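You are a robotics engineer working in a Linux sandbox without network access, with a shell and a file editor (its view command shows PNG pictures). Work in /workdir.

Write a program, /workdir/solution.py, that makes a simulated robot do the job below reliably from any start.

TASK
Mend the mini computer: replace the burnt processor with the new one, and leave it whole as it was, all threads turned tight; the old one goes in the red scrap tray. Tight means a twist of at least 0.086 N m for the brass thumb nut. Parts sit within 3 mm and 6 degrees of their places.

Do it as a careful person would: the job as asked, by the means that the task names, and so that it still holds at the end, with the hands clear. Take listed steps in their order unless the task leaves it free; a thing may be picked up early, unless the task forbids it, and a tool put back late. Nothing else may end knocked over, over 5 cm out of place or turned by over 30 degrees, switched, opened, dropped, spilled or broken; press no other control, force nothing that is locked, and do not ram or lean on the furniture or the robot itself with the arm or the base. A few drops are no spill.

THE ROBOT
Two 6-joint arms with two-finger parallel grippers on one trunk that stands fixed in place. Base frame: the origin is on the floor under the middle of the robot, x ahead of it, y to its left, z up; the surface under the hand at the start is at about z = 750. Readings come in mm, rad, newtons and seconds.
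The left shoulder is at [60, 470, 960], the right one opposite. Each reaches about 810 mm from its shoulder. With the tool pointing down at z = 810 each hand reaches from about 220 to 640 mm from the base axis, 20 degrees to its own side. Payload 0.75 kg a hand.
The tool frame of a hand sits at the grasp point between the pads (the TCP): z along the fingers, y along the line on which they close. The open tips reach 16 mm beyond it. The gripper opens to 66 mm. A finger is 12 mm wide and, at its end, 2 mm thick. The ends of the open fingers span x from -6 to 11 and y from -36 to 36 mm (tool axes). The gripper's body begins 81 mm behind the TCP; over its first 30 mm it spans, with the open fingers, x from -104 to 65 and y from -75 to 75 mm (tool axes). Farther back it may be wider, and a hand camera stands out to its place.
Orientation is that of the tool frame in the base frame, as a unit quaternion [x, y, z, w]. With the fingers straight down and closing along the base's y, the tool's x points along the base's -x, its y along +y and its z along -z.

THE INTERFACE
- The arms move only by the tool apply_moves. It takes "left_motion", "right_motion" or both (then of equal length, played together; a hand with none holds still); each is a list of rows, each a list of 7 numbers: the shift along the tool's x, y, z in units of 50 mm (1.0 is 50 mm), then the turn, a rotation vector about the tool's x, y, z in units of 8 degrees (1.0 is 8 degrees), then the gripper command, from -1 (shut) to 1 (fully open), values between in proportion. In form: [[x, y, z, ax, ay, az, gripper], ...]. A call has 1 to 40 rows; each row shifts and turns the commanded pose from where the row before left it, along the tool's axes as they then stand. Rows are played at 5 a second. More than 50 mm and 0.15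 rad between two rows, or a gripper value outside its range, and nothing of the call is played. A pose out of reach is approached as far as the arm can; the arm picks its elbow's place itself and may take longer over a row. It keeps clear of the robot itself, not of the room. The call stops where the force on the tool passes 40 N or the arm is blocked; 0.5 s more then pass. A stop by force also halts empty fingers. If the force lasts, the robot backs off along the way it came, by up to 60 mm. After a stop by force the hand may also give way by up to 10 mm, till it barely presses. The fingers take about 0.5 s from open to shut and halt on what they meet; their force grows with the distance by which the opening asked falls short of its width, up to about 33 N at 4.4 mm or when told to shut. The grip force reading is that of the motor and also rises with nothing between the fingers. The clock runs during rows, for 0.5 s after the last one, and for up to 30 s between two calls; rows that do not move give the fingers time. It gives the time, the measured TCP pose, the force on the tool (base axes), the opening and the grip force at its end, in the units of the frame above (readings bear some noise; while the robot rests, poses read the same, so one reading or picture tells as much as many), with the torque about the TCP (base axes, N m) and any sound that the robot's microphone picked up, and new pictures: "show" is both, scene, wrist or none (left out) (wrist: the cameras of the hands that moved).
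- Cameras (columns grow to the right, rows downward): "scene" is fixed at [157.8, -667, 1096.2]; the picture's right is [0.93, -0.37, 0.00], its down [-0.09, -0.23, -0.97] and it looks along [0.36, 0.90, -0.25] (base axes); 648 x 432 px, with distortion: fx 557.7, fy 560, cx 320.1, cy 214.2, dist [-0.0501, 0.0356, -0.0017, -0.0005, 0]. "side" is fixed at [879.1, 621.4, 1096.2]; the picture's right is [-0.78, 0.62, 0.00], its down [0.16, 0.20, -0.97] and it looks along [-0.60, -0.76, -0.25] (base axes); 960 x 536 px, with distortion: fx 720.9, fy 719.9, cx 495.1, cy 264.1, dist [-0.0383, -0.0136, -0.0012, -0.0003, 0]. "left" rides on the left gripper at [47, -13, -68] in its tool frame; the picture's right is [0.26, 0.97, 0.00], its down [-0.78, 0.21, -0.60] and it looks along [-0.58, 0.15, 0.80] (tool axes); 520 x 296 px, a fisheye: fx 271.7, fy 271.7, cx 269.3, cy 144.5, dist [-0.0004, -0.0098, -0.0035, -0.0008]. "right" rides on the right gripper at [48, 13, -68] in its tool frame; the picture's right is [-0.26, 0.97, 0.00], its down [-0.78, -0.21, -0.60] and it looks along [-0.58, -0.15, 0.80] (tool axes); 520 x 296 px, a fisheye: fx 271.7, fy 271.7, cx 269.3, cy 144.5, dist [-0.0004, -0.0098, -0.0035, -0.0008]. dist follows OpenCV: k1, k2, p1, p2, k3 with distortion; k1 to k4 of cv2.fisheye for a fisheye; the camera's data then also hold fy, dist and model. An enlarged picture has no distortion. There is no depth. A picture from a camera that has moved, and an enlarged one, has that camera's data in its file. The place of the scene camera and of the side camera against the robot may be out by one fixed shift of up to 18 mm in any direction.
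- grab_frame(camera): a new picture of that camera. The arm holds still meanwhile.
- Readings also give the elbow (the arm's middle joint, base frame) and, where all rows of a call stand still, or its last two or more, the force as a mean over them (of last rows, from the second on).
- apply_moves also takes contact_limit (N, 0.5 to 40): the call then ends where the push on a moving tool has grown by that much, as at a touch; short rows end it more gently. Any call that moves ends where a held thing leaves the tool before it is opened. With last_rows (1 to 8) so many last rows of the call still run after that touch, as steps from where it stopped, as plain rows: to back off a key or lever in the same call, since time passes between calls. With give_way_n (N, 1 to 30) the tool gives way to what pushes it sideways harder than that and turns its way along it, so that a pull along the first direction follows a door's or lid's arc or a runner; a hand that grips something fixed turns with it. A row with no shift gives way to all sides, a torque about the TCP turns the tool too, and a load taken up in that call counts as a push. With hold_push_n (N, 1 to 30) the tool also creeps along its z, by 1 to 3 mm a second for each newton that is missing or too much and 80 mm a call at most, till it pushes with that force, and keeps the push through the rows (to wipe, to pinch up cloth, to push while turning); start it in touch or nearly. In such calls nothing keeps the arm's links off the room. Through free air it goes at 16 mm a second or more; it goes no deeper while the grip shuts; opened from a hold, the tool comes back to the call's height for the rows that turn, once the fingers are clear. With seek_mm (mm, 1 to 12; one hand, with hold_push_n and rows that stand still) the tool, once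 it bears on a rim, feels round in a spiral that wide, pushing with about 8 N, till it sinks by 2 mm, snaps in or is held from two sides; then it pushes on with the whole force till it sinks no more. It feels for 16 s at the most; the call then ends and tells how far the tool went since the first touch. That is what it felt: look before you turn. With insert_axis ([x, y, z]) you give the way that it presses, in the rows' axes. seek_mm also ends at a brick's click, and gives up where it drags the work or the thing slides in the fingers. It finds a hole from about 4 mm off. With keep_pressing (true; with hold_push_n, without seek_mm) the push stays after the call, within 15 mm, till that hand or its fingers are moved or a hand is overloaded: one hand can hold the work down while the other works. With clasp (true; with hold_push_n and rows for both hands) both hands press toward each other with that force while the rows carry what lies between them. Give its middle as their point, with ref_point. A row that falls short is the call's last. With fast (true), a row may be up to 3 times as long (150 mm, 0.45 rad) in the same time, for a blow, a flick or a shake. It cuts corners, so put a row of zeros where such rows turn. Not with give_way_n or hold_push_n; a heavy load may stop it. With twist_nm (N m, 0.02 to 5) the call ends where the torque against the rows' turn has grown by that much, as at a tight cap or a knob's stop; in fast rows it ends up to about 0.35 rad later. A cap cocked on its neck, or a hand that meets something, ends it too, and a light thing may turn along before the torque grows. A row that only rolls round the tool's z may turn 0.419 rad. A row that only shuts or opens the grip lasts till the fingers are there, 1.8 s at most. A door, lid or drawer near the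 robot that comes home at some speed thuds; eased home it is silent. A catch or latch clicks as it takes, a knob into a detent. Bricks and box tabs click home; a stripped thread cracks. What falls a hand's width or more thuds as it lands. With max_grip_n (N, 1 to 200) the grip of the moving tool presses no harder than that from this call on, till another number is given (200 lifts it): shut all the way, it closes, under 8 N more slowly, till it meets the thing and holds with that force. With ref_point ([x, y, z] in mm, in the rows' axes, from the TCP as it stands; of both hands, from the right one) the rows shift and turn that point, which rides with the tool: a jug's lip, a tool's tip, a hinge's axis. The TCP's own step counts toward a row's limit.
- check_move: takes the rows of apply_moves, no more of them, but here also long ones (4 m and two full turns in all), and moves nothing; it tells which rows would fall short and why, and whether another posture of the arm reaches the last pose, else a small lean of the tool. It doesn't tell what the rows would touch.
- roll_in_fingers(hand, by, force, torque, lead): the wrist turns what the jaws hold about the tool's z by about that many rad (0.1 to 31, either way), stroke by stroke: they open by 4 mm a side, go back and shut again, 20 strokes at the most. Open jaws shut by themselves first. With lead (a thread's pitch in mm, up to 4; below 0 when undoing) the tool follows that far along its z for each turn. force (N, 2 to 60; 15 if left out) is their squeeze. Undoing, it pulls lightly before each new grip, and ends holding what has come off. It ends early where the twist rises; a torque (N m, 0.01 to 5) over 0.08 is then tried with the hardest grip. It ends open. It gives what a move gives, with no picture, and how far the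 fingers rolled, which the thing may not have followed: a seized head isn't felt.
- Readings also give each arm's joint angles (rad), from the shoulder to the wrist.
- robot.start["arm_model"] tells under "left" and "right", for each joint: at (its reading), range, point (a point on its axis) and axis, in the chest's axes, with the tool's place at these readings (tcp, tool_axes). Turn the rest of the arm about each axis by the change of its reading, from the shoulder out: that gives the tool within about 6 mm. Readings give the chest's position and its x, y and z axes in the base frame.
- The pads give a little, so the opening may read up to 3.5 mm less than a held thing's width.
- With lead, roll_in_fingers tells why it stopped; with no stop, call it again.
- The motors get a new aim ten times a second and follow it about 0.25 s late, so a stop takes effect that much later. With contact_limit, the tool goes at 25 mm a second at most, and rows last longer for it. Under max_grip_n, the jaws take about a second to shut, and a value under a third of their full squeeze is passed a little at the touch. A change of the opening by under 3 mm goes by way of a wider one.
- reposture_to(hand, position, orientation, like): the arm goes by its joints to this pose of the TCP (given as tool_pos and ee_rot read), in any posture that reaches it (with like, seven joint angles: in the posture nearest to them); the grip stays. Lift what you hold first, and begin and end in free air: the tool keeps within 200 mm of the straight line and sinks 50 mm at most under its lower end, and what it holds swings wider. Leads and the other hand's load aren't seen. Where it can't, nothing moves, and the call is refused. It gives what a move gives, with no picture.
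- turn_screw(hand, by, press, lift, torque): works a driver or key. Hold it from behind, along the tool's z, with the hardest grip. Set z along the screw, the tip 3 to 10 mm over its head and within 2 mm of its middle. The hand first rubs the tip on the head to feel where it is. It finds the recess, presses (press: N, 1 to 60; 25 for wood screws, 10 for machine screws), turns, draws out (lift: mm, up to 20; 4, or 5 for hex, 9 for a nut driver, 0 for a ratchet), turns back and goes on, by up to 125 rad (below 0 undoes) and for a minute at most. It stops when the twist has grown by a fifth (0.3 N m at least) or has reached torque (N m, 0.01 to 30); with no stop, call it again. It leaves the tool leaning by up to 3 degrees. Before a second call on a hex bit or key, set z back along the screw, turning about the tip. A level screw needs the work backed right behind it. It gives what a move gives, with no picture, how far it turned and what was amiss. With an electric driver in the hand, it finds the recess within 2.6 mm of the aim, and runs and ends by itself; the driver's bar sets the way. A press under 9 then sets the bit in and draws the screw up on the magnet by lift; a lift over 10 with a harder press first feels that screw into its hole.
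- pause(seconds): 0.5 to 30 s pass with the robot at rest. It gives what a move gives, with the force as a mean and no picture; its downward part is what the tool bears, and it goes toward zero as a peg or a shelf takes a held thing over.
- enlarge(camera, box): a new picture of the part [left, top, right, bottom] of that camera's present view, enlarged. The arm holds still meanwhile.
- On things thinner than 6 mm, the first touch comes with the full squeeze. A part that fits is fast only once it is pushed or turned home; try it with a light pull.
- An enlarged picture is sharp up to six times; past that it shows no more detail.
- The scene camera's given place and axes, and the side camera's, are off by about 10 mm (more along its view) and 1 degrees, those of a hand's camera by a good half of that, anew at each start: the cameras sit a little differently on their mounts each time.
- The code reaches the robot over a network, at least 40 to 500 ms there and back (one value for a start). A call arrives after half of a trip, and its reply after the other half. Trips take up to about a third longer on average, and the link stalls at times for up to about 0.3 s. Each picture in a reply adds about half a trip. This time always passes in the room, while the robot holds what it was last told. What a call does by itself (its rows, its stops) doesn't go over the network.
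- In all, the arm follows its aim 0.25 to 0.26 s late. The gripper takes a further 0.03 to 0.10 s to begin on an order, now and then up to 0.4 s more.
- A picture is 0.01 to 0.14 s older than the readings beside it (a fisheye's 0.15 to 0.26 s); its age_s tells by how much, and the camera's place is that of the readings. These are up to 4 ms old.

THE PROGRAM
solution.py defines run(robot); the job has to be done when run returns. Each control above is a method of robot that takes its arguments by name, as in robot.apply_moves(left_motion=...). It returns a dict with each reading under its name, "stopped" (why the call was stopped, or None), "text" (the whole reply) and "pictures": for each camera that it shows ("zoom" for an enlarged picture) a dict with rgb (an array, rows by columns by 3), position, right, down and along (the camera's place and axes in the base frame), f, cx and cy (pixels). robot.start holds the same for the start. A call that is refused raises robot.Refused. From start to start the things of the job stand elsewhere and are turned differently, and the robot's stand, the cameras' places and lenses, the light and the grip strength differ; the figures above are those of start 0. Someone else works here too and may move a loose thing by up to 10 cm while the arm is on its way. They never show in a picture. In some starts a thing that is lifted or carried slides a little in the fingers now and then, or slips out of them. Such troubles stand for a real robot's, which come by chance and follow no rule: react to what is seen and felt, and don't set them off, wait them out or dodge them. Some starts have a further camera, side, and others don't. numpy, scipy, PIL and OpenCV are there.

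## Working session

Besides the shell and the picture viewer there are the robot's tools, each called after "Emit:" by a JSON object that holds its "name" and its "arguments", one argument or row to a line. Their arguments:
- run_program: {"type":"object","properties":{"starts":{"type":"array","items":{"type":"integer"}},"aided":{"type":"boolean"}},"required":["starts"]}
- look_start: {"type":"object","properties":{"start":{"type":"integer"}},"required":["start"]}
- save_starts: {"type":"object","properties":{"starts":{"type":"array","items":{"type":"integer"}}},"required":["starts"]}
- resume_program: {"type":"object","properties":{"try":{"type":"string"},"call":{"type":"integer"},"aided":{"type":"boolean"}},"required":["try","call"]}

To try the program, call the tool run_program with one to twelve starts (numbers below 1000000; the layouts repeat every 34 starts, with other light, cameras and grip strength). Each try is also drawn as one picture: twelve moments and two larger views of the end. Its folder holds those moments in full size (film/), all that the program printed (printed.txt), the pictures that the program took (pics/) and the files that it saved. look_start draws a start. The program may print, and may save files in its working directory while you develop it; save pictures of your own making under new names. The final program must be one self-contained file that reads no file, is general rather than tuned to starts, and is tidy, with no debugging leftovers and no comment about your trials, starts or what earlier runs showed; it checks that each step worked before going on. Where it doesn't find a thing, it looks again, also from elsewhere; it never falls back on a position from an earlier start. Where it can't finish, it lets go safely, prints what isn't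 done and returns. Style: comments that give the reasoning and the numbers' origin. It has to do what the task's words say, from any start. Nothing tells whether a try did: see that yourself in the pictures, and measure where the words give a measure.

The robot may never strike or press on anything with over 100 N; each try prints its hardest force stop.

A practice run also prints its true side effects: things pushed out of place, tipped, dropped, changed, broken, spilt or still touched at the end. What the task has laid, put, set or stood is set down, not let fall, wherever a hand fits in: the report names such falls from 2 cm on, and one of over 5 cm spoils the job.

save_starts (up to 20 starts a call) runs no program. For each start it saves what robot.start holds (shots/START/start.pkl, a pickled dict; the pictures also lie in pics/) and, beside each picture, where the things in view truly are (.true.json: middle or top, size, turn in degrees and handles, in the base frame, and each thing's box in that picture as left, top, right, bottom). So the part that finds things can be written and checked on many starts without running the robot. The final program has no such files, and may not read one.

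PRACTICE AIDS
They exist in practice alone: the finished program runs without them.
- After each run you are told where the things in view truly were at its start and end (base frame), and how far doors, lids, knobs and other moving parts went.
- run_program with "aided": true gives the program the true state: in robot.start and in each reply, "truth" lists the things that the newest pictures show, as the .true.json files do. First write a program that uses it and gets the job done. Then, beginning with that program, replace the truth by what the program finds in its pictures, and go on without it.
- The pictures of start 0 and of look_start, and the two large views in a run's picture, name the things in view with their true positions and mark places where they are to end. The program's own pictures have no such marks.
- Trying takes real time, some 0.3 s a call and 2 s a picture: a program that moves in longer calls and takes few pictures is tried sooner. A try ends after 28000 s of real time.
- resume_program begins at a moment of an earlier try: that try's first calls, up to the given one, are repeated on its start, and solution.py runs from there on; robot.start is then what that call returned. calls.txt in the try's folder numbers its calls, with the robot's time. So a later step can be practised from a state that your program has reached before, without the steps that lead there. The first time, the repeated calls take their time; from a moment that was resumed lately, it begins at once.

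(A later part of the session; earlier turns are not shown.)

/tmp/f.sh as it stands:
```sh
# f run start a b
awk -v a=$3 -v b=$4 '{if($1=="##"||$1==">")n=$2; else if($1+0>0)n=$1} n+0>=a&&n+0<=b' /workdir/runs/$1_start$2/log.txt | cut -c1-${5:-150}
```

View /tmp/m.png

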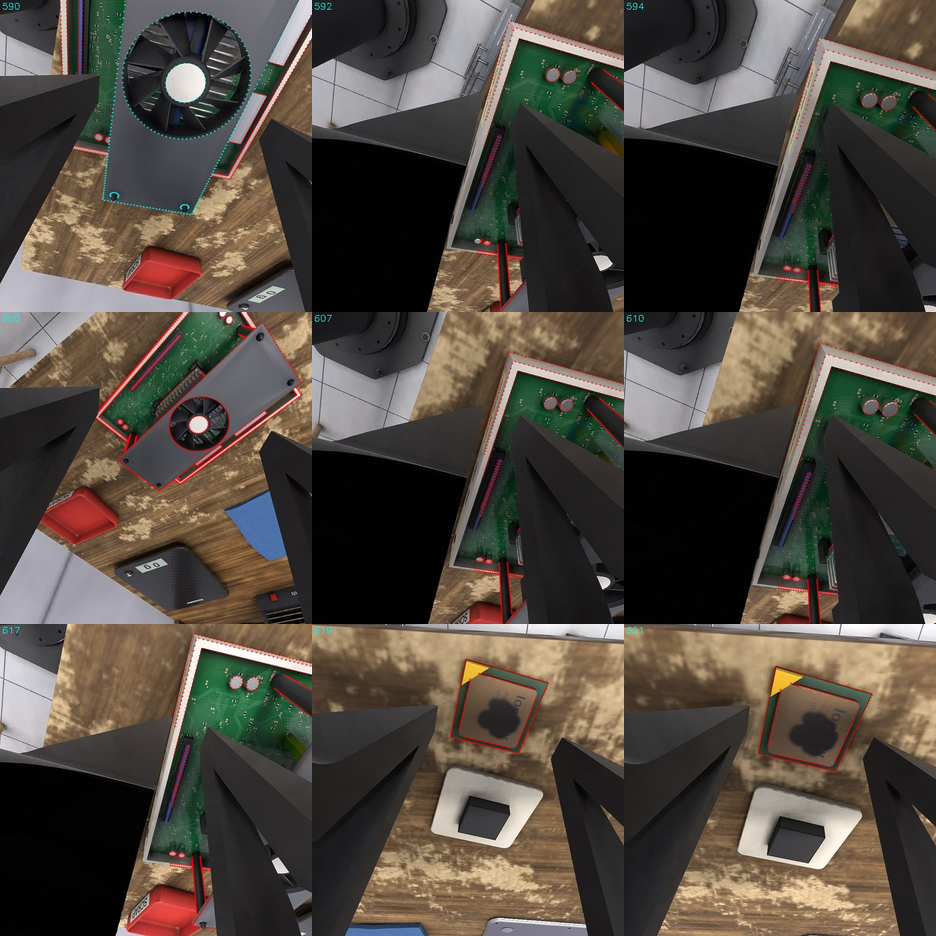

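```bash
cd /workdir; /tmp/f.sh 033 207 268 440 175 | grep -vE "fit computer" | sed 's/stopped in row//' | cut -c1-165 | awk 'NR<=150'
```

```text
  268 move [408.7 259.3 786.3]@-79 err [ 0.1  0.2 -0.7] [0.  0.  0.2] F [1.0, -0.4, 2.3]
  269 fit new processor 0.95/248  [0.5 1.2 0.6] [-0.2 -0.3 -0.2]  0.1s
  270 move [410.  259.1 778.2]@-79 err [-1.4 -0.2 -1.2] [ 0.   0.2 -0.3] F [-8.3, 5.0, 3.7]
  271 move [410.4 259.1 778.5]@-79 err [ 0.7 -1.3  0.4] [ 0.  -0.   0.1] F [-0.4, 0.9, -7.1]
  272 grip 0 -> 36.5 32.1 moved [1.3 1.1 1.2]
  273 move [412.4 259.  792.1]@-79 err [ 0.1 -0.2 -0.7] [-0.1 -0.  -0.1] F [0.3, 0.5, -7.7] gap 36.5
  274 fit new processor 0.85/213  [-0.9 -0.   0.3] [-0.  -0.1  0.1] hand [ -4.3  -0.  -17.3] [-0.   0.   0.1] 0.1s
 > 274 t528 insert L new processor
  ## 275 apply_moves {} [' 13 (left hand): the held thing left the tool; the commanded pose is now the measured one']
  275 move [448.   84.3 804.6]@-143 err [ 2.1  7.5 33.7] [ 0.8 -0.1  2.4] F [14.8, -14.2, -4.8] gap 0.0
  TROUBLE the left arm was stopped:  13 (left hand): the held thing left the tool; the commanded pose is now the measured one
 PRINT Setback: the left arm was stopped:  13 (left hand): the held thing left the tool; the commanded pose is now the measured one.
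 > 275 t532 recover new processor
  277 grip 8.0 -> 7.9 0.2 moved [-0.2  0.2 -0.3]
  278 move [449.9  91.8 859. ]@-141 err [-0.9  1.1  3.9] [0. 0. 0.] F [1.3, -1.8, -7.3]
  > 278 t537 refind L computer
   279 move [405.  108.5 930. ]@-44 err [4.  4.4 2.7] [ 0.5 -0.6  1.1] F [14.5, -14.1, 1.0]
   280 grip 66.0 -> 66.3 0.0 moved [-1.1 -0.3 -0.6]
  > 281 t543 refind L new processor
   > 281 t543 seek L new processor
    282 move [466.5 171.7 916.6]@-114 err [-0.5  0.   0.2] [-0.   0.   0.3] F [3.5, -1.8, 4.6]
    284 move [421.2  99.6 932.8]@-44 err [ 0.6 -0.8  0.6] [ 0.1 -0.2  0. ] F [-6.3, 6.0, -0.5]
    286 move [393.7  44.5 916.6]@26 err [-1.   1.2 -1.8] [0.7 0.1 0. ] F [10.2, -13.4, -1.0]
    > 287 t556 examine L new processor
     288 move [384.1  76.9 860.7]@33 err [0.1 0.9 3.1] [ 0.3 -0.5 -0.2] F [1.1, -3.1, 4.7]
     290 move [377.6 119.2 857.3]@-47 err [ 0.1 -0.9  0.9] [ 0.  -0.3  0.3] F [9.5, -11.1, -2.7]
     292 move [418.1 133.  860.7]@-127 err [-0.7  1.5 -0.7] [ 0.1 -0.  -0.1] F [-11.8, 8.8, 0.8]
    < examine True
 > 293 t573 park L new processor
  > 293 t573 take L new processor
   > 293 t573 any_grip L new processor
   < any_grip ([ -0.  -23.   -7.7]@90,47.40,37.40)
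   294 move [421.5  77.8 845.2]@-55 err [-0.5  0.4 -1.9] [0.  0.1 0.4] F [-14.4, 17.6, 0.6]
   295 fit new processor 0.82/184  [0.2 0.2 0.5] [-2.  -1.7 -0.2]  0.1s
   296 move [417.7  82.3 812.5]@-54 err [ 0.8 -1.7  0.2] [-0.5 -0.1 -0. ] F [2.9, -2.0, 4.1]
   297 move [417.7  82.3 812.5]@-54 err [-0.5  1.2  0.2] [0.4 0.2 0.1] F [8.0, -8.8, -3.3]
   298 fit new processor 0.85/182  [-0.  -0.   0.1] [-0.2 -0.6 -0.1]  0.1s
   299 move [416.3  86.5 795.3]@-54 err [0.6 0.2 0.2] [ 0.1 -0.  -0.2] F [15.6, -16.8, -3.8]
   300 grip 0 -> 36.4 32.1 moved [0.5 0.  1.1]
   301 move [422.3  75.5 839.9]@-54 err [ 0.8 -1.  -1. ] [-0.2  0.2 -0.1] F [-17.1, 18.7, 0.8] gap 36.4
   302 fit new processor 0.74/160  [-0.1  0.3 -0.8] [ 0.1  1.2 -0.5] hand [-14.6  -0.3 -20.4] [170.    0.7  59. ] 0.1s
  > 302 t593 set_down L new processor parking
   > 302 t593 parking L new processor
   < parking [416.  476.  749.4]@121
   303 move [409.7 486.9 816.9]@-59 err [-0.5 -3.7  0.9] [-1.4  0.   0.2] F [6.7, 4.0, -9.3] gap 36.3
   304 fit new processor 0.85/165  [-2.3 -0.  -1.6] [-0.5 -1.5  0.7] hand [-17.4   0.  -20.6] [170.6  -1.3  56.6] 0.1s
   305 move [410.4 485.8 798.3]@-59 err [ 4.5 -0.5 -0.1] [-0.4 -0.5  0.3] F [-3.4, -0.2, 4.3] gap 36.3
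   > 306 t606 let_go L new processor None
    307 grip 48 -> 48.1 0.1 moved [-1.8 -0.3 -2.1]
    308 move [403.5 498.5 801.4]@-59 err [ 2.1 -2.7  5.1] [-1.4 -0.8  0.2] F [5.6, 3.4, -10.4]
    309 fit new processor 0.47/185 BAD [0.7 2.2 2.4] [-0.5 -1.5  0. ]  0.1s
    309 fit new processor 0.46/131 BAD [-2.3  0.9 -7.2] [  8.6 -16.9   4.5]  0.4s
    > 309 t609 refind L new processor
     310 move [399.2 465.1 852.1]@1 err [ 5.4 -0.1  6.3] [-0.9 -1.7 -0.3] F [0.8, 0.5, -7.0]
     311 grip 66.0 -> 65.9 0.0 moved [ 0.3 -0.2  0.3]
     312 fit new processor 0.39/265 BAD [-0.8 -1.  -3.2] [4.  0.1 1.4]  0.1s
     312 fit new processor 0.40/274 BAD [ 3.5  7.5 -1.5] [  1.1  -5.  -15.1]  0.4s
     313 move [408.  455.1 852.1]@35 err [ 0.4 -0.  -1.1] [ 0.2 -0.   0.1] F [-9.9, 1.2, 0.5]
     314 fit new processor 0.39/225 BAD [ 0.  -1.5  5.5] [ 2.3 -0.7 -3.3]  0.1s
     314 fit new processor 0.61/248  [ -1.3   5.1 -10.8] [-6.4 34.9  6.8]  0.4s
  > 314 t620 take L new processor
   > 314 t620 any_grip L new processor
   < any_grip ([ 4.  -0.  15.7]@180,47.40,37.40)
   315 move [416.1 450.7 823.7]@-62 err [ 1.6 -1.   0. ] [-0.4  0.4 -2.3] F [-10.4, 3.2, 1.8]
   316 fit new processor 0.66/248  [ 2.4 -2.8 -2.7] [ 1.4 -4.4  0.6]  0.1s
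   317 move [415.7 468.4 794.5]@-60 err [ 1.6  1.4 -0.1] [-0.3 -0.3 -0.6] F [-8.7, 2.3, 2.8]
   318 move [415.7 468.4 794.5]@-60 err [-3.  -5.7 -1.9] [-1.4  0.1  1.1] F [-9.3, 2.7, 3.4]
   319 move [415.7 468.4 794.5]@-60 err [ 0.8  1.  -0.5] [-0.4 -0.1  0.2] F [-10.3, 2.3, 2.3]
   320 fit new processor 0.61/248  [-1.8 -0.3 -1.8] [ 1.6  2.9 -0.5]  0.1s
   321 move [413.5 478.9 777. ]@-59 err [ 2.2 -2.7 -1.2] [-0.8 -0.4 -0.4] F [2.2, -1.2, 4.6]
   322 move [412.8 479.7 777.4]@-59 err [ 0.9 -0.5 -1.2] [-0.2  0.1 -0.3] F [8.8, -3.0, -7.2]
   323 grip 0 -> 0.1 23.2 moved [-0.8  0.2 -0.3]
   TROUBLE the fingers didn't close on the new processor
  TROUBLE the fingers didn't close on the new processor
 PRINT Setback: the fingers didn't close on the new processor.
 > 323 t637 recover new processor
  325 grip 8.1 -> 8.0 0.1 moved [0.1 0.4 1. ]
  326 move [415.9 470.7 794.5]@-60 err [ 0.4 -2.6 -2. ] [-0.5  0.4 -0.3] F [-1.0, -0.2, -8.6]
  > 326 t642 refind L computer
   327 move [405.1 107.7 929.6]@-44 err [ 1.1  1.5 -1.7] [ 1.  -0.5  0.3] F [-11.1, 11.7, -2.7]
   328 grip 66.0 -> 66.1 0.0 moved [ 0.3 -0.4 -0.1]
  > 329 t646 refind L new processor
   > 329 t646 seek L new processor
    330 move [363.6 550.1 916.6]@-67 err [0.5 1.  0. ] [-0.9 -0.1  0.7] F [10.0, 4.6, -0.8]
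    332 move [384.7 467.6 932.8]@3 err [-2.2  3.4 -0.5] [0.1 0.4 0. ] F [-5.6, 1.1, -0.4]
    334 move [405.7 409.8 916.6]@73 err [ 3.2 -0.   5.1] [-0.1 -1.3  0.1] F [13.1, -3.0, -0.5]
    > 335 t659 examine L new processor
     336 move [414.5 457.1 831. ]@83 err [-0.5 -0.4  0. ] [-0.3 -0.   0.1] F [2.6, 0.0, 4.7]
     338 move [377.9 479.3 831. ]@3 err [-1.1 -2.   0.7] [-0.6  0.3 -0.2] F [10.3, 0.2, -4.4]
     340 move [393.4 519.2 831. ]@-77 err [-2.9 -0.5 -2.7] [-0.4  0.8 -0. ] F [-9.2, -2.1, 0.5]
    < examine True
 342 move [409.  483.6 819.7]@3 err [ 0.4 -1.8  0.1] [ 0.1 -0.2 -0.7] F [-10.0, 0.1, 1.7]
 343 fit new processor 0.86/248  [-0.1  0.3 -0.1] [ 0.2 -0.2 -0.2]  0.1s
 > 343 t683 marked_corner View new processor
 < marked_corner 3
 > 343 t683 take L new processor
  344 move [412.4 491.8 792.6]@31 err [ 0.7 -1.6  0.2] [-0.4 -0.2 -0. ] F [1.9, 1.7, 4.3]
  345 fit new processor 0.83/248  [-0.1 -0.3  0.1] [-0.2 -0.1 -0.2]  0.1s
  346 move [412.4 491.5 774.7]@30 err [ 0.1 -1.   0.5] [-0.2 -0.1  0.3] F [1.9, 0.5, 4.7]
  347 fit new processor 0.79/248  [0.6 0.2 0.1] [-0.4 -0.2 -0. ]  0.1s
  ## 350 apply_moves {} [' 1 (left hand): the force on the tool passed its limit at 40 N (the readings are from after the stop); the commanded pose is now the me
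  350 grip 0 -> 36.5 32.0 moved [-2.4  5.6 -0.2]
  351 move [410.9 496.  777.2]@31 err [ 0.5  0.  -9.2] [-0.1  0.7 -0.3] F [-0.9, 0.0, -8.4] gap 36.5
  352 fit new processor 0.82/211  [1.1 0.1 0. ] [ 0.  -0.4  0.1] hand [ -2.2   0.1 -14.8] [ 0.  -0.4  0.1] 0.1s
 > 352 t696 insert L new processor
  353 move [449.3  84.4 801.9]@-143 err [  0.4   2.1 -10.6] [ 2.3 -1.5 -0.1] F [2.0, -3.3, 9.2] gap 36.5
  354 fit new processor 0.77/211  [-0.1  0.   0.1] [-0.   5.5  0.4] hand [ -2.3   0.  -14.6] [-0.   5.   0.4] SEAT [ -9.4 -14.2   6.6] tilt 7.9 yaw 6.6 0.1s
  355 move [450.2  71.  791.5]@-150 err [ 0.5  1.7 -4.2] [-0.   0.1  0.5] F [-14.8, 12.6, 2.7] gap 36.5
  356 move [450.2  71.  791.5]@-150 err [ 0.8  1.4 -1.3] [0.1 0.2 0.2] F [-6.1, 6.1, -4.2] gap 36.5
  357 move [450.2  71.  791.5]@-150 err [ 1.7 -2.   0.3] [-0.3 -0.6 -0.2] F [-4.8, 4.7, -2.3] gap 36.5
  358 move [450.2  71.  791.5]@-150 err [-1.9  2.2 -3.6] [0.5 0.4 0.2] F [7.7, -9.0, -3.6] gap 36.5
  359 move [450.2  71.  791.5]@-150 err [ 1.9 -1.7  1.2] [-0.4 -0.2  0.2] F [-5.3, 4.0, -1.8] gap 36.5
  360 move [450.2  71.  791.5]@-150 err [-0.   1.2 -1.1] [ 0.2  0.1 -0.2] F [8.4, -7.1, -3.8] gap 36.5
  361 move [450.2  71.  791.5]@-150 err [ 4.  -2.6  2.9] [-0.7 -0.7 -0.1] F [12.8, -11.9, -2.4] gap 36.5
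  362 fit new processor 0.69/211  [-0.1  0.   0. ] [ 0.3  0.2 -0.1] hand [ -2.4   0.  -14.6] [ 0.2  5.2 -0.1] SEAT [-2.4  4.2  8.8] tilt 1.2 yaw -0.5 0.1s
  363 move [450.1  70.6 792.1]@-150 err [-2.3  3.1 -4. ] [ 0.7  0.6 -0. ] F [-8.8, 8.5, 1.0] gap 36.5
  364 move [450.1  70.6 792.1]@-150 err [-0.6  1.  -2.6] [0.2 0.3 0. ] F [-1.6, 2.2, -3.3] gap 36.5
  365 move [450.1  70.6 792.1]@-150 err [ 0.1  0.4 -3.5] [-0.   0.1  0.1] F [5.6, -5.2, -4.5] gap 36.5
  366 move [450.1  70.6 792.1]@-150 err [-0.7  1.1 -2.4] [0.2 0.3 0.1] F [1.1, -2.0, -5.8] gap 36.5
  367 move [450.1  70.6 792.1]@-150 err [-1.2  0.8 -2.1] [ 0.2  0.3 -0.2] F [3.2, -2.6, -5.8] gap 36.5
  368 move [450.1  70.6 792.1]@-150 err [ 0.1 -0.9  0.1] [ 0.  -0.2 -0.1] F [-2.1, 2.3, -5.3] gap 36.5
  369 move [450.1  70.6 792.1]@-150 err [-0.4 -1.4 -1.3] [-0.2 -0.2 -0.1] F [14.9, -15.6, -4.9] gap 36.5
  370 fit new processor 0.69/210  [-0. -0.  0.] [0.1 0.2 0.1] hand [ -2.4  -0.  -14.5] [0.1 5.4 0.1] SEAT [0.7 0.9 5.4] tilt 0.3 yaw -0.0 0.1s
  371 move [449.9  70.3 791.9]@-150 err [-1.5  1.3 -0.5] [ 0.4  0.3 -0. ] F [-0.1, -0.4, -5.6] gap 36.5
  372 move [449.9  70.3 791.9]@-150 err [ 0.7 -0.7 -0. ] [-0.1 -0.3  0. ] F [4.3, -4.7, -4.4] gap 36.5
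  373 move [449.9  70.3 791.9]@-150 err [-0.2  0.3  0.1] [ 0.1  0.1 -0.1] F [-2.8, 2.3, -6.1] gap 36.5
  374 fit new processor 0.74/210  [-0.1 -0.   0.1] [ 0.3 -0.2  0.1] hand [ -2.5  -0.  -14.4] [0.3 5.2 0.1] SEAT [0.1 0.  7. ] tilt 0.3 yaw -0.0 0.1s
  375 move [449.8  70.7 783.5]@-150 err [ 2.  -1.8  3.6] [-0.7 -0.4  0.2] F [-4.0, 3.9, 4.3] gap 36.5
  376 fit new processor 0.71/211  [ 0.3  0.  -0.1] [-0.2  0.1  0.1] hand [ -2.2   0.  -14.6] [-0.2  5.2  0.1] SEAT [-0.6  3.   2.4] tilt 0.3 yaw 0.2 0.1s
  377 move [451.8  68.8 795.1]@-149 err [-0.6  0.4 -3.4] [0.4 0.5 0.1] F [4.5, -3.3, -6.6] gap 36.5
  378 move [449.8  71.1 791.2]@-150 err [ 0.4 -0.1 -1.7] [ 0.  -0.3 -0. ] F [18.6, -18.2, -5.3] gap 36.5
  379 fit new processor 0.71/210  [-0.3 -0.   0.1] [ 0.   0.  -0.1] hand [ -2.5  -0.  -14.4] [-0.   5.2 -0.1] SEAT [-0.1  0.5  4.6] tilt 0.5 yaw -0.2 0.1s
  380 move [449.9  71.3 783.4]@-149 err [ 0.  -0.2  3.9] [-0.2 -0.2 -0.2] F [-13.6, 12.4, 4.6] gap 36.5
  381 fit new processor 0.71/210  [ 0.1 -0.  -0. ] [-0.2  0.6 -0. ] hand [ -2.4  -0.  -14.4] [-0.2  5.8 -0. ] SEAT [ 0.1 -0.2  2.1] tilt 0.6 yaw -0.1 0.1s
  382 move [450.   71.1 795.3]@-150 err [-0.1 -0.6  0.6] [0.1 0.3 0.2] F [13.8, -12.6, -5.3] gap 36.5
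  383 move [450.3  71.1 791.7]@-150 err [ 0.2 -0.8  0.2] [-0.1 -0.4 -0.1] F [-3.0, 2.0, 1.2] gap 36.5
  384 fit new processor 0.70/210  [-0.1 -0.  -0. ] [ 0.1 -0.6  0. ] hand [ -2.5  -0.  -14.4] [0.1 5.2 0. ] SEAT [-0.5  0.6  6.9] tilt 0.7 yaw -0.0 0.1s
  385 move [449.7  70.5 783.5]@-150 err [ 0.5 -0.1  3.3] [-0.4 -0.1  0.1] F [-8.6, 8.5, 5.0] gap 36.5
  386 fit new processor 0.71/210  [ 0.2 -0.  -0.1] [-0.3  0.6  0. ] hand [ -2.3  -0.  -14.5] [-0.3  5.7  0. ] SEAT [0.1 0.7 2. ] tilt 0.5 yaw 0.1 0.1s
  387 move [450.2  70.4 794.8]@-150 err [ 0.  -1.1  0.1] [-0.  -0.4 -0.1] F [12.7, -11.7, -7.6] gap 36.5
  388 move [450.   71.2 791.3]@-150 err [ 1.2 -0.1  3.3] [-0.3 -0.  -0.1] F [-13.7, 13.4, 2.1] gap 36.5
  389 move [450.   71.2 791.3]@-150 err [ 0.5 -0.9  1.6] [-0.3 -0.1 -0. ] F [3.9, -3.2, 2.9] gap 36.5
  390 move [450.   71.2 791.3]@-150 err [ 0.1 -0.3  1.2] [ 0.1 -0.2  0. ] F [3.2, -2.6, 1.9] gap 36.5
  391 fit new processor 0.74/210  [-0.2 -0.   0.1] [ 0.2 -0.6  0. ] hand [ -2.5  -0.  -14.5] [0.2 5.1 0. ] SEAT [-0.   0.2  7.5] tilt 0.7 yaw 0.0 0.1s
  392 move [450.   70.9 783.5]@-150 err [ 0.6 -0.5  3.9] [-0.3 -0.  -0. ] F [-5.2, 6.7, 5.7] gap 36.5
  393 fit new processor 0.73/211  [ 0.2 -0.  -0. ] [-0.4  0.3 -0. ] hand [ -2.3  -0.  -14.5] [-0.4  5.5  0. ] SEAT [-0.4  0.5  2. ] tilt 0.5 yaw 0.1 0.1s
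  394 move [450.6  70.4 795.4]@-150 err [-1.3  0.7 -2.7] [ 0.5  0.  -0.2] F [8.2, -9.0, -6.6] gap 36.5
  395 move [450.   70.8 791.9]@-150 err [-0.8 -0.5 -1.1] [ 0.   0.1 -0.3] F [18.4, -18.2, -5.6] gap 36.5
  396 move [450.   70.8 791.9]@-150 err [0.2 0.1 0.3] [-0.2 -0.1 -0. ] F [17.9, -17.9, -6.1] gap 36.5
  397 fit new processor 0.70/210  [-0.2 -0.   0.1] [ 0.1 -0.2  0. ] hand [ -2.5  -0.  -14.4] [ 0.1  5.2 -0. ] SEAT [-0.3  0.5  6.8] tilt 0.8 yaw -0.0 0.1s
```

```bash
cd /workdir; grep -n "PRINT" runs/033_start213/log.txt runs/033_start214/log.txt | cut -c1-120; grep -B16 -A6 -m2 "PRINT Setback: the fingers didn't close on the burnt" runs/033_start213/log.txt | grep -v "fit computer" | cut -c1-160; echo ======; awk '/=== step 19/,0' runs/033_start214/log.txt | grep -v "fit computer" | sed -n '/take R/,$p' | cut -c1-160 | head -90; sed -n 348,351p runs/033_start207/calls.txt | cut -c1-400
```

```text
runs/033_start213/log.txt:360: PRINT Setback: the fingers didn't close on the burnt processor.
runs/033_start213/log.txt:384: PRINT Setback: the fingers didn't close on the burnt processor.
runs/033_start213/log.txt:823: PRINT Setback: the left arm was stopped: stopped in row 7 (left hand): the held thing lef
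runs/033_start213/log.txt:950: PRINT Setback: the right arm was stopped: stopped in row 5 (right hand): the held thing l
runs/033_start214/log.txt:853: PRINT Setback: the burnt processor isn't seen where it should be.
runs/033_start214/log.txt:916: PRINT Setback: the right arm can't reach [461.  21. 781.].
runs/033_start214/log.txt:940: PRINT Setback: the right arm can't reach [465.  30. 767.].
  > 233 t341 take L burnt processor
   234 move [318.3 116.8 811.7]@-91 err [ 0.7  0.1 -0.6] [-0.2 -0.3 -0.2] F [-0.6, 2.3, 3.3]
   235 fit burnt processor 0.88/232  [-0.1 -0.2  0.8] [-0.2 -0.2 -0. ]  SEAT [-0.1 -0.2  0.2] tilt 0.3 yaw 0.2 0.1s
   236 move [319.4 116.9 795.2]@-91 err [ 0.7 -0.9  1.2] [-0.1 -0.4 -0.1] F [1.4, -3.0, 5.0]
   237 fit burnt processor 0.86/209  [ 0.  0. -0.] [-0.2 -0.5 -0.2]  SEAT [-0.1 -0.2  0.2] tilt 0.5 yaw 0.0 0.1s
   238 move [318.6 116.6 795.3]@-91 err [1.6 0.2 0. ] [ 0.1 -0.1  0.1] F [-0.8, 0.4, 4.1]
   239 move [318.6 116.6 795.3]@-91 err [ 0.6 -1.3  1.8] [-0.4  0.2 -0.2] F [8.6, -11.6, -4.8]
   240 move [318.6 116.6 795.3]@-91 err [1.6 0.9 0.8] [ 0.  -0.3 -0.1] F [2.6, -2.1, 3.3]
   241 move [318.6 116.6 795.3]@-91 err [ 0.   0.3 -0.5] [ 0.  -0.1  0.1] F [-5.7, 9.0, 0.9]
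   242 fit burnt processor 0.84/235  [-0.1  0.   0.1] [-0.6 -0.5 -0.2]  SEAT [-0.1 -0.2  0.2] tilt 0.8 yaw -0.1 0.1s
   244 grip 0 -> 39.1 32.8 moved [ 0.4 -0.3 -0.4]
   TROUBLE the fingers didn't close on the burnt processor
  TROUBLE the fingers didn't close on the burnt processor
 PRINT Setback: the fingers didn't close on the burnt processor.
 > 244 t359 recover burnt processor
  246 grip 47.1 -> 47.1 0.1 moved [ 0.5  0.1 -0.2]
  247 move [321. 116. 806.]@-91 err [-0.2  1.1  1.1] [-0.1  0.1  0.1] F [2.4, -2.5, -8.3]
  > 247 t362 refind L computer
   248 move [271.9 141.4 928. ]@-54 err [-1.5  0.2  2. ] [ 0.1 -0.  -0.1] F [6.9, -10.9, -0.3]
   249 grip 66.0 -> 66.1 0.2 moved [-1.1  0.3 -0.4]
--
  > 250 t365 refind L burnt processor
   251 move [296.3 127.2 860.7]@-54 err [ 1.   1.6 -0.7] [0.1 0.3 0.2] F [1.8, -1.7, 4.9]
   252 fit burnt processor 0.85/238  [-0.   0.4  0.1] [0.2 0.7 0.7]  SEAT [-0.2  0.2  0.4] tilt 0.7 yaw 0.5 0.0s
 > 252 t367 park L burnt processor
  > 252 t367 take L burnt processor
   253 move [319.3 116.5 813.4]@-91 err [-0.9  1.7  0.5] [0.4 0.1 0.2] F [0.9, -0.6, 4.5]
   254 fit burnt processor 0.86/216  [ 0.1  0.1 -0.2] [-0.2 -0.4 -0.5]  SEAT [-0.1  0.3  0.1] tilt 0.5 yaw -0.0 0.1s
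   255 move [318.9 116.9 795.2]@-91 err [-1.4  1.5 -1.1] [0.1 0.1 0.1] F [2.0, -2.4, 5.5]
   256 move [318.9 116.9 795.2]@-91 err [-0.4 -0.3 -0.3] [-0.1  0.1  0.1] F [-7.6, 10.2, 2.5]
   257 fit burnt processor 0.84/216  [0. 0. 0.] [-0.5 -0.6 -0.2]  SEAT [-0.   0.4  0.2] tilt 0.8 yaw -0.2 0.1s
   259 grip 0 -> 38.7 33.3 moved [0.6 0.2 0. ]
   TROUBLE the fingers didn't close on the burnt processor
  TROUBLE the fingers didn't close on the burnt processor
 PRINT Setback: the fingers didn't close on the burnt processor.
 > 259 t381 recover burnt processor
  261 grip 46.7 -> 46.9 0.0 moved [ 0.  2. -4.]
  262 move [320.7 117.5 802.5]@-91 err [-0.7 -2.5 -0. ] [-0.2  0.2 -0.2] F [-0.4, 0.3, -6.9]
  > 262 t385 refind L computer
   263 move [271.6 141.8 927.6]@-54 err [-0.3 -1.8  0.2] [ 0.1  0.  -0.3] F [6.9, -10.8, -1.5]
   264 grip 66.0 -> 66.0 0.1 moved [-1.1  0.3  0.3]
======
  > 625 t998 take R burnt processor
   626 move [455.    4.  794.7]@55 err [-2.1  0.6 -8.4] [-0.7  0.3  0.5] F [-10.3, -12.3, 2.7]
   627 fit burnt processor 0.31/248 BAD [-5.2 -7.4  0.5] [-0.3  0.1  2.7]  0.1s
   627 fit burnt processor 0.85/248  [-6.5 23.6  1.1] [0.4 1.  1.8]  0.3s
   627 move [465.4  29.1 777.8]@57 err [-12.5 -24.5   8.5] [-1.6 -0.3 -1.3] F [-10.3, -12.3, 2.7]
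   TROUBLE the right arm can't reach [461.  21. 781.]
  TROUBLE the right arm can't reach [461.  21. 781.]
 PRINT Setback: the right arm can't reach [461.  21. 781.].
 > 627 t1002 recover burnt processor
  629 move [451.1   2.3 806.4]@55 err [-1.5 -1.8 -2.5] [-0.7  0.6  0. ] F [17.0, 19.8, -5.9]
  > 629 t1005 refind R computer
   630 move [278.1 -10.1 921.2]@62 err [-1.4 -2.3  0.3] [-0.1 -0.4 -0.2] F [7.1, 16.3, -1.3]
   631 grip 66.0 -> 66.0 0.1 moved [0.  0.  0.5]
  > 632 t1009 refind R burnt processor
   633 move [438.2  14.1 824.5]@51 err [ 2.3  1.9 -0.5] [ 0.3  0.1 -0.2] F [-10.6, -13.8, 1.9]
   634 fit burnt processor 0.87/248  [-0.6 -0.7  0.4] [-0.3  0.  -0.1]  0.1s
  > 634 t1012 refind R scrap tray
   635 move [ 340.1 -190.1  861.6]@43 err [-5.  -3.6  3.4] [ 0.6 -0.1 -0.3] F [8.5, 7.8, -4.2]
   636 fit scrap tray 0.41/318 BAD [0.2 4.  1.1] [0.6 1.5 2.3]  0.2s
   636 fit scrap tray 0.84/358  [16.7 17.7  2.4] [0.8 0.7 1.6]  0.4s
 > 636 t1016 scrap burnt processor
  > 636 t1016 take R burnt processor
   637 move [460.9  23.5 795.8]@57 err [ 0.6  0.6 -7.4] [-0.2  0.5 -0.1] F [-12.7, -14.2, 3.8]
   638 fit burnt processor 0.85/248  [ 0.4  0.6 -0.6] [-0.6  0.  -0.2]  0.1s
   639 move [464.2  27.7 777.9]@56 err [-0.7 -1.9 -0.9] [-0.6  0.6  0.2] F [-14.7, -17.6, 2.5]
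   640 move [464.2  27.7 777.9]@56 err [-1.4 -3.4 -1.5] [-0.3  0.4 -0.3] F [19.5, 22.1, -7.0]
   641 move [464.2  27.7 777.9]@56 err [-0.8 -0.2  3. ] [-0.1 -0.2 -0. ] F [-9.0, -12.4, 3.4]
   642 fit burnt processor 0.82/248  [-0.3 -0.1 -0.1] [-0.6  0.2 -0. ]  0.1s
   TROUBLE the right arm can't reach [465.  30. 767.]
  TROUBLE the right arm can't reach [465.  30. 767.]
 PRINT Setback: the right arm can't reach [465.  30. 767.].
 > 642 t1023 recover burnt processor
  644 move [460.8  23.8 800.9]@56 err [-1.7 -0.8 -3.6] [-0.2  0.1  0.4] F [19.0, 23.3, -4.4]
  > 644 t1026 refind R computer
   645 move [286.7  -4.5 920.6]@61 err [-1.4  2.   3.9] [ 0.6 -0.6  0.1] F [7.5, 16.5, -0.8]
   646 grip 66.0 -> 65.9 0.0 moved [-0.4 -0.9 -0. ]
  > 647 t1030 refind R burnt processor
   648 move [437.8  14.3 824.2]@51 err [ 1.5 -2.2 -2.7] [-0.2  0.6 -0.4] F [-12.5, -15.5, 2.5]
   649 fit burnt processor 0.88/248  [ 0.2 -0.9  0.2] [-0.5  0.  -0.1]  0.1s
  > 649 t1033 refind R scrap tray
   650 move [ 355.5 -171.5  863.8]@43 err [-0.9  0.3  3.5] [ 0.7 -0.6  0.2] F [9.0, 9.4, -2.8]
   651 fit scrap tray 0.70/317  [-0.3  0.2  0.1] [0.1 0.6 0.1]  0.1s
 > 651 t1036 scrap burnt processor
  > 651 t1036 take R burnt processor
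   652 move [461.1  23.2 795.3]@56 err [-1.5 -0.2 -5. ] [-0.3  0.5 -0.2] F [-13.2, -16.5, 3.5]
   653 fit burnt processor 0.86/248  [-0.6  1.5  1. ] [-0.7  0.1  0.1]  0.1s
   654 move [463.9  28.5 778.9]@56 err [ 0.1 -0.7 -0.8] [-0.1  0.1 -0.1] F [-16.2, -17.4, 2.8]
   655 fit burnt processor 0.82/248  [-0.1 -0.  -0.2] [0.1 0.3 0.2]  0.1s
   657 grip 0 -> 36.3 33.1 moved [-2.1  3.3 -0.7]
   658 move [463.4  33.9 781.1]@57 err [ 2.6 -3.8 -7.9] [-0.5  0.5 -0.5] F [1.4, 3.2, -7.9] gap 36.3
   659 fit burnt processor 0.81/206  [-2.6  0.2 -1.8] [-0.6  0.4 -0.1] hand [ -3.1  -0.2 -17.4] [ 23.4  -0.8 178.3] 0.1s
  660 move [ 355.3 -171.4  863.9]@43 err [2.5 2.9 1.7] [ 0.5 -0.5  0.1] F [9.2, 8.5, -5.5] gap 36.3
  661 fit burnt processor 0.78/207  [0.5 0.1 0.3] [-0.4  1.4  0.4] hand [ -3.5  -0.1 -17. ] [ -21.2    0.6 -178.4] 0.1s
  661 fit scrap tray 0.68/235  [0.  0.2 0.3] [-0.2  0.6 -0. ]  0.1s
  662 move [ 388.9 -162.6  803.9]@43 err [-0.9 -0.5  1.1] [ 0.2 -0.1  0.2] F [0.5, 1.2, 4.3] gap 36.3
  663 fit burnt processor 0.80/206  [-0.   0.1  0. ] [-0.4 -0.   0.2] hand [ -3.5  -0.1 -17. ] [ -21.3    0.7 -178.6] 0.1s
  663 fit scrap tray 0.73/212  [ 0.3 -0.6  0.1] [ 0.4  0.8 -0.1]  0.1s
  664 move [ 389.2 -163.3  778. ]@43 err [-0.4  1.1  0.1] [ 0.2 -0.   0. ] F [-1.4, -0.8, 3.9] gap 36.3
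  > 665 t1054 let_go R burnt processor None
   666 grip 48 -> 48.3 0.0 moved [0. 0. 0.]
   667 move [ 385.7 -164.9  792.2]@43 err [2.  1.3 2.7] [ 0.2 -0.3  0. ] F [7.2, 7.0, -7.9]
   668 fit burnt processor 0.93/248  [-0.6 -1.9 -0.4] [-0.3  0.1 -0.3]  0.1s
< attempt True
> 668 t1058 attempt stand_clear tries=3
 670 move [ 384.  -166.9  814.2]@43 err [1.3 1.  2.2] [ 0.3 -0.3 -0. ] F [7.2, 7.9, -6.8]
 > 670 t1060 withdraw R
  671 move [ 340.  -422.9 1020.6]@-0 err [-2.1  0.1  0.7] [ 0.9 -0.2 -0.3] F [6.4, 2.1, -1.2]
< attempt True
348 691.1 s apply_moves
349 692.4 s apply_moves
350 693.6 s apply_moves
351 695.6 s apply_moves
```

```bash
cd /workdir; ls; wc -l src/*
```

```text
dev
pics
runs
shots
solution.py
src
start0
   337 src/a_geometry.py
   301 src/b_fit.py
   184 src/c_models.py
   279 src/d_arm.py
   252 src/e_things.py
   328 src/f_looking.py
   183 src/g_planning.py
   296 src/h_handling.py
   251 src/i_job.py
  2411 total
```

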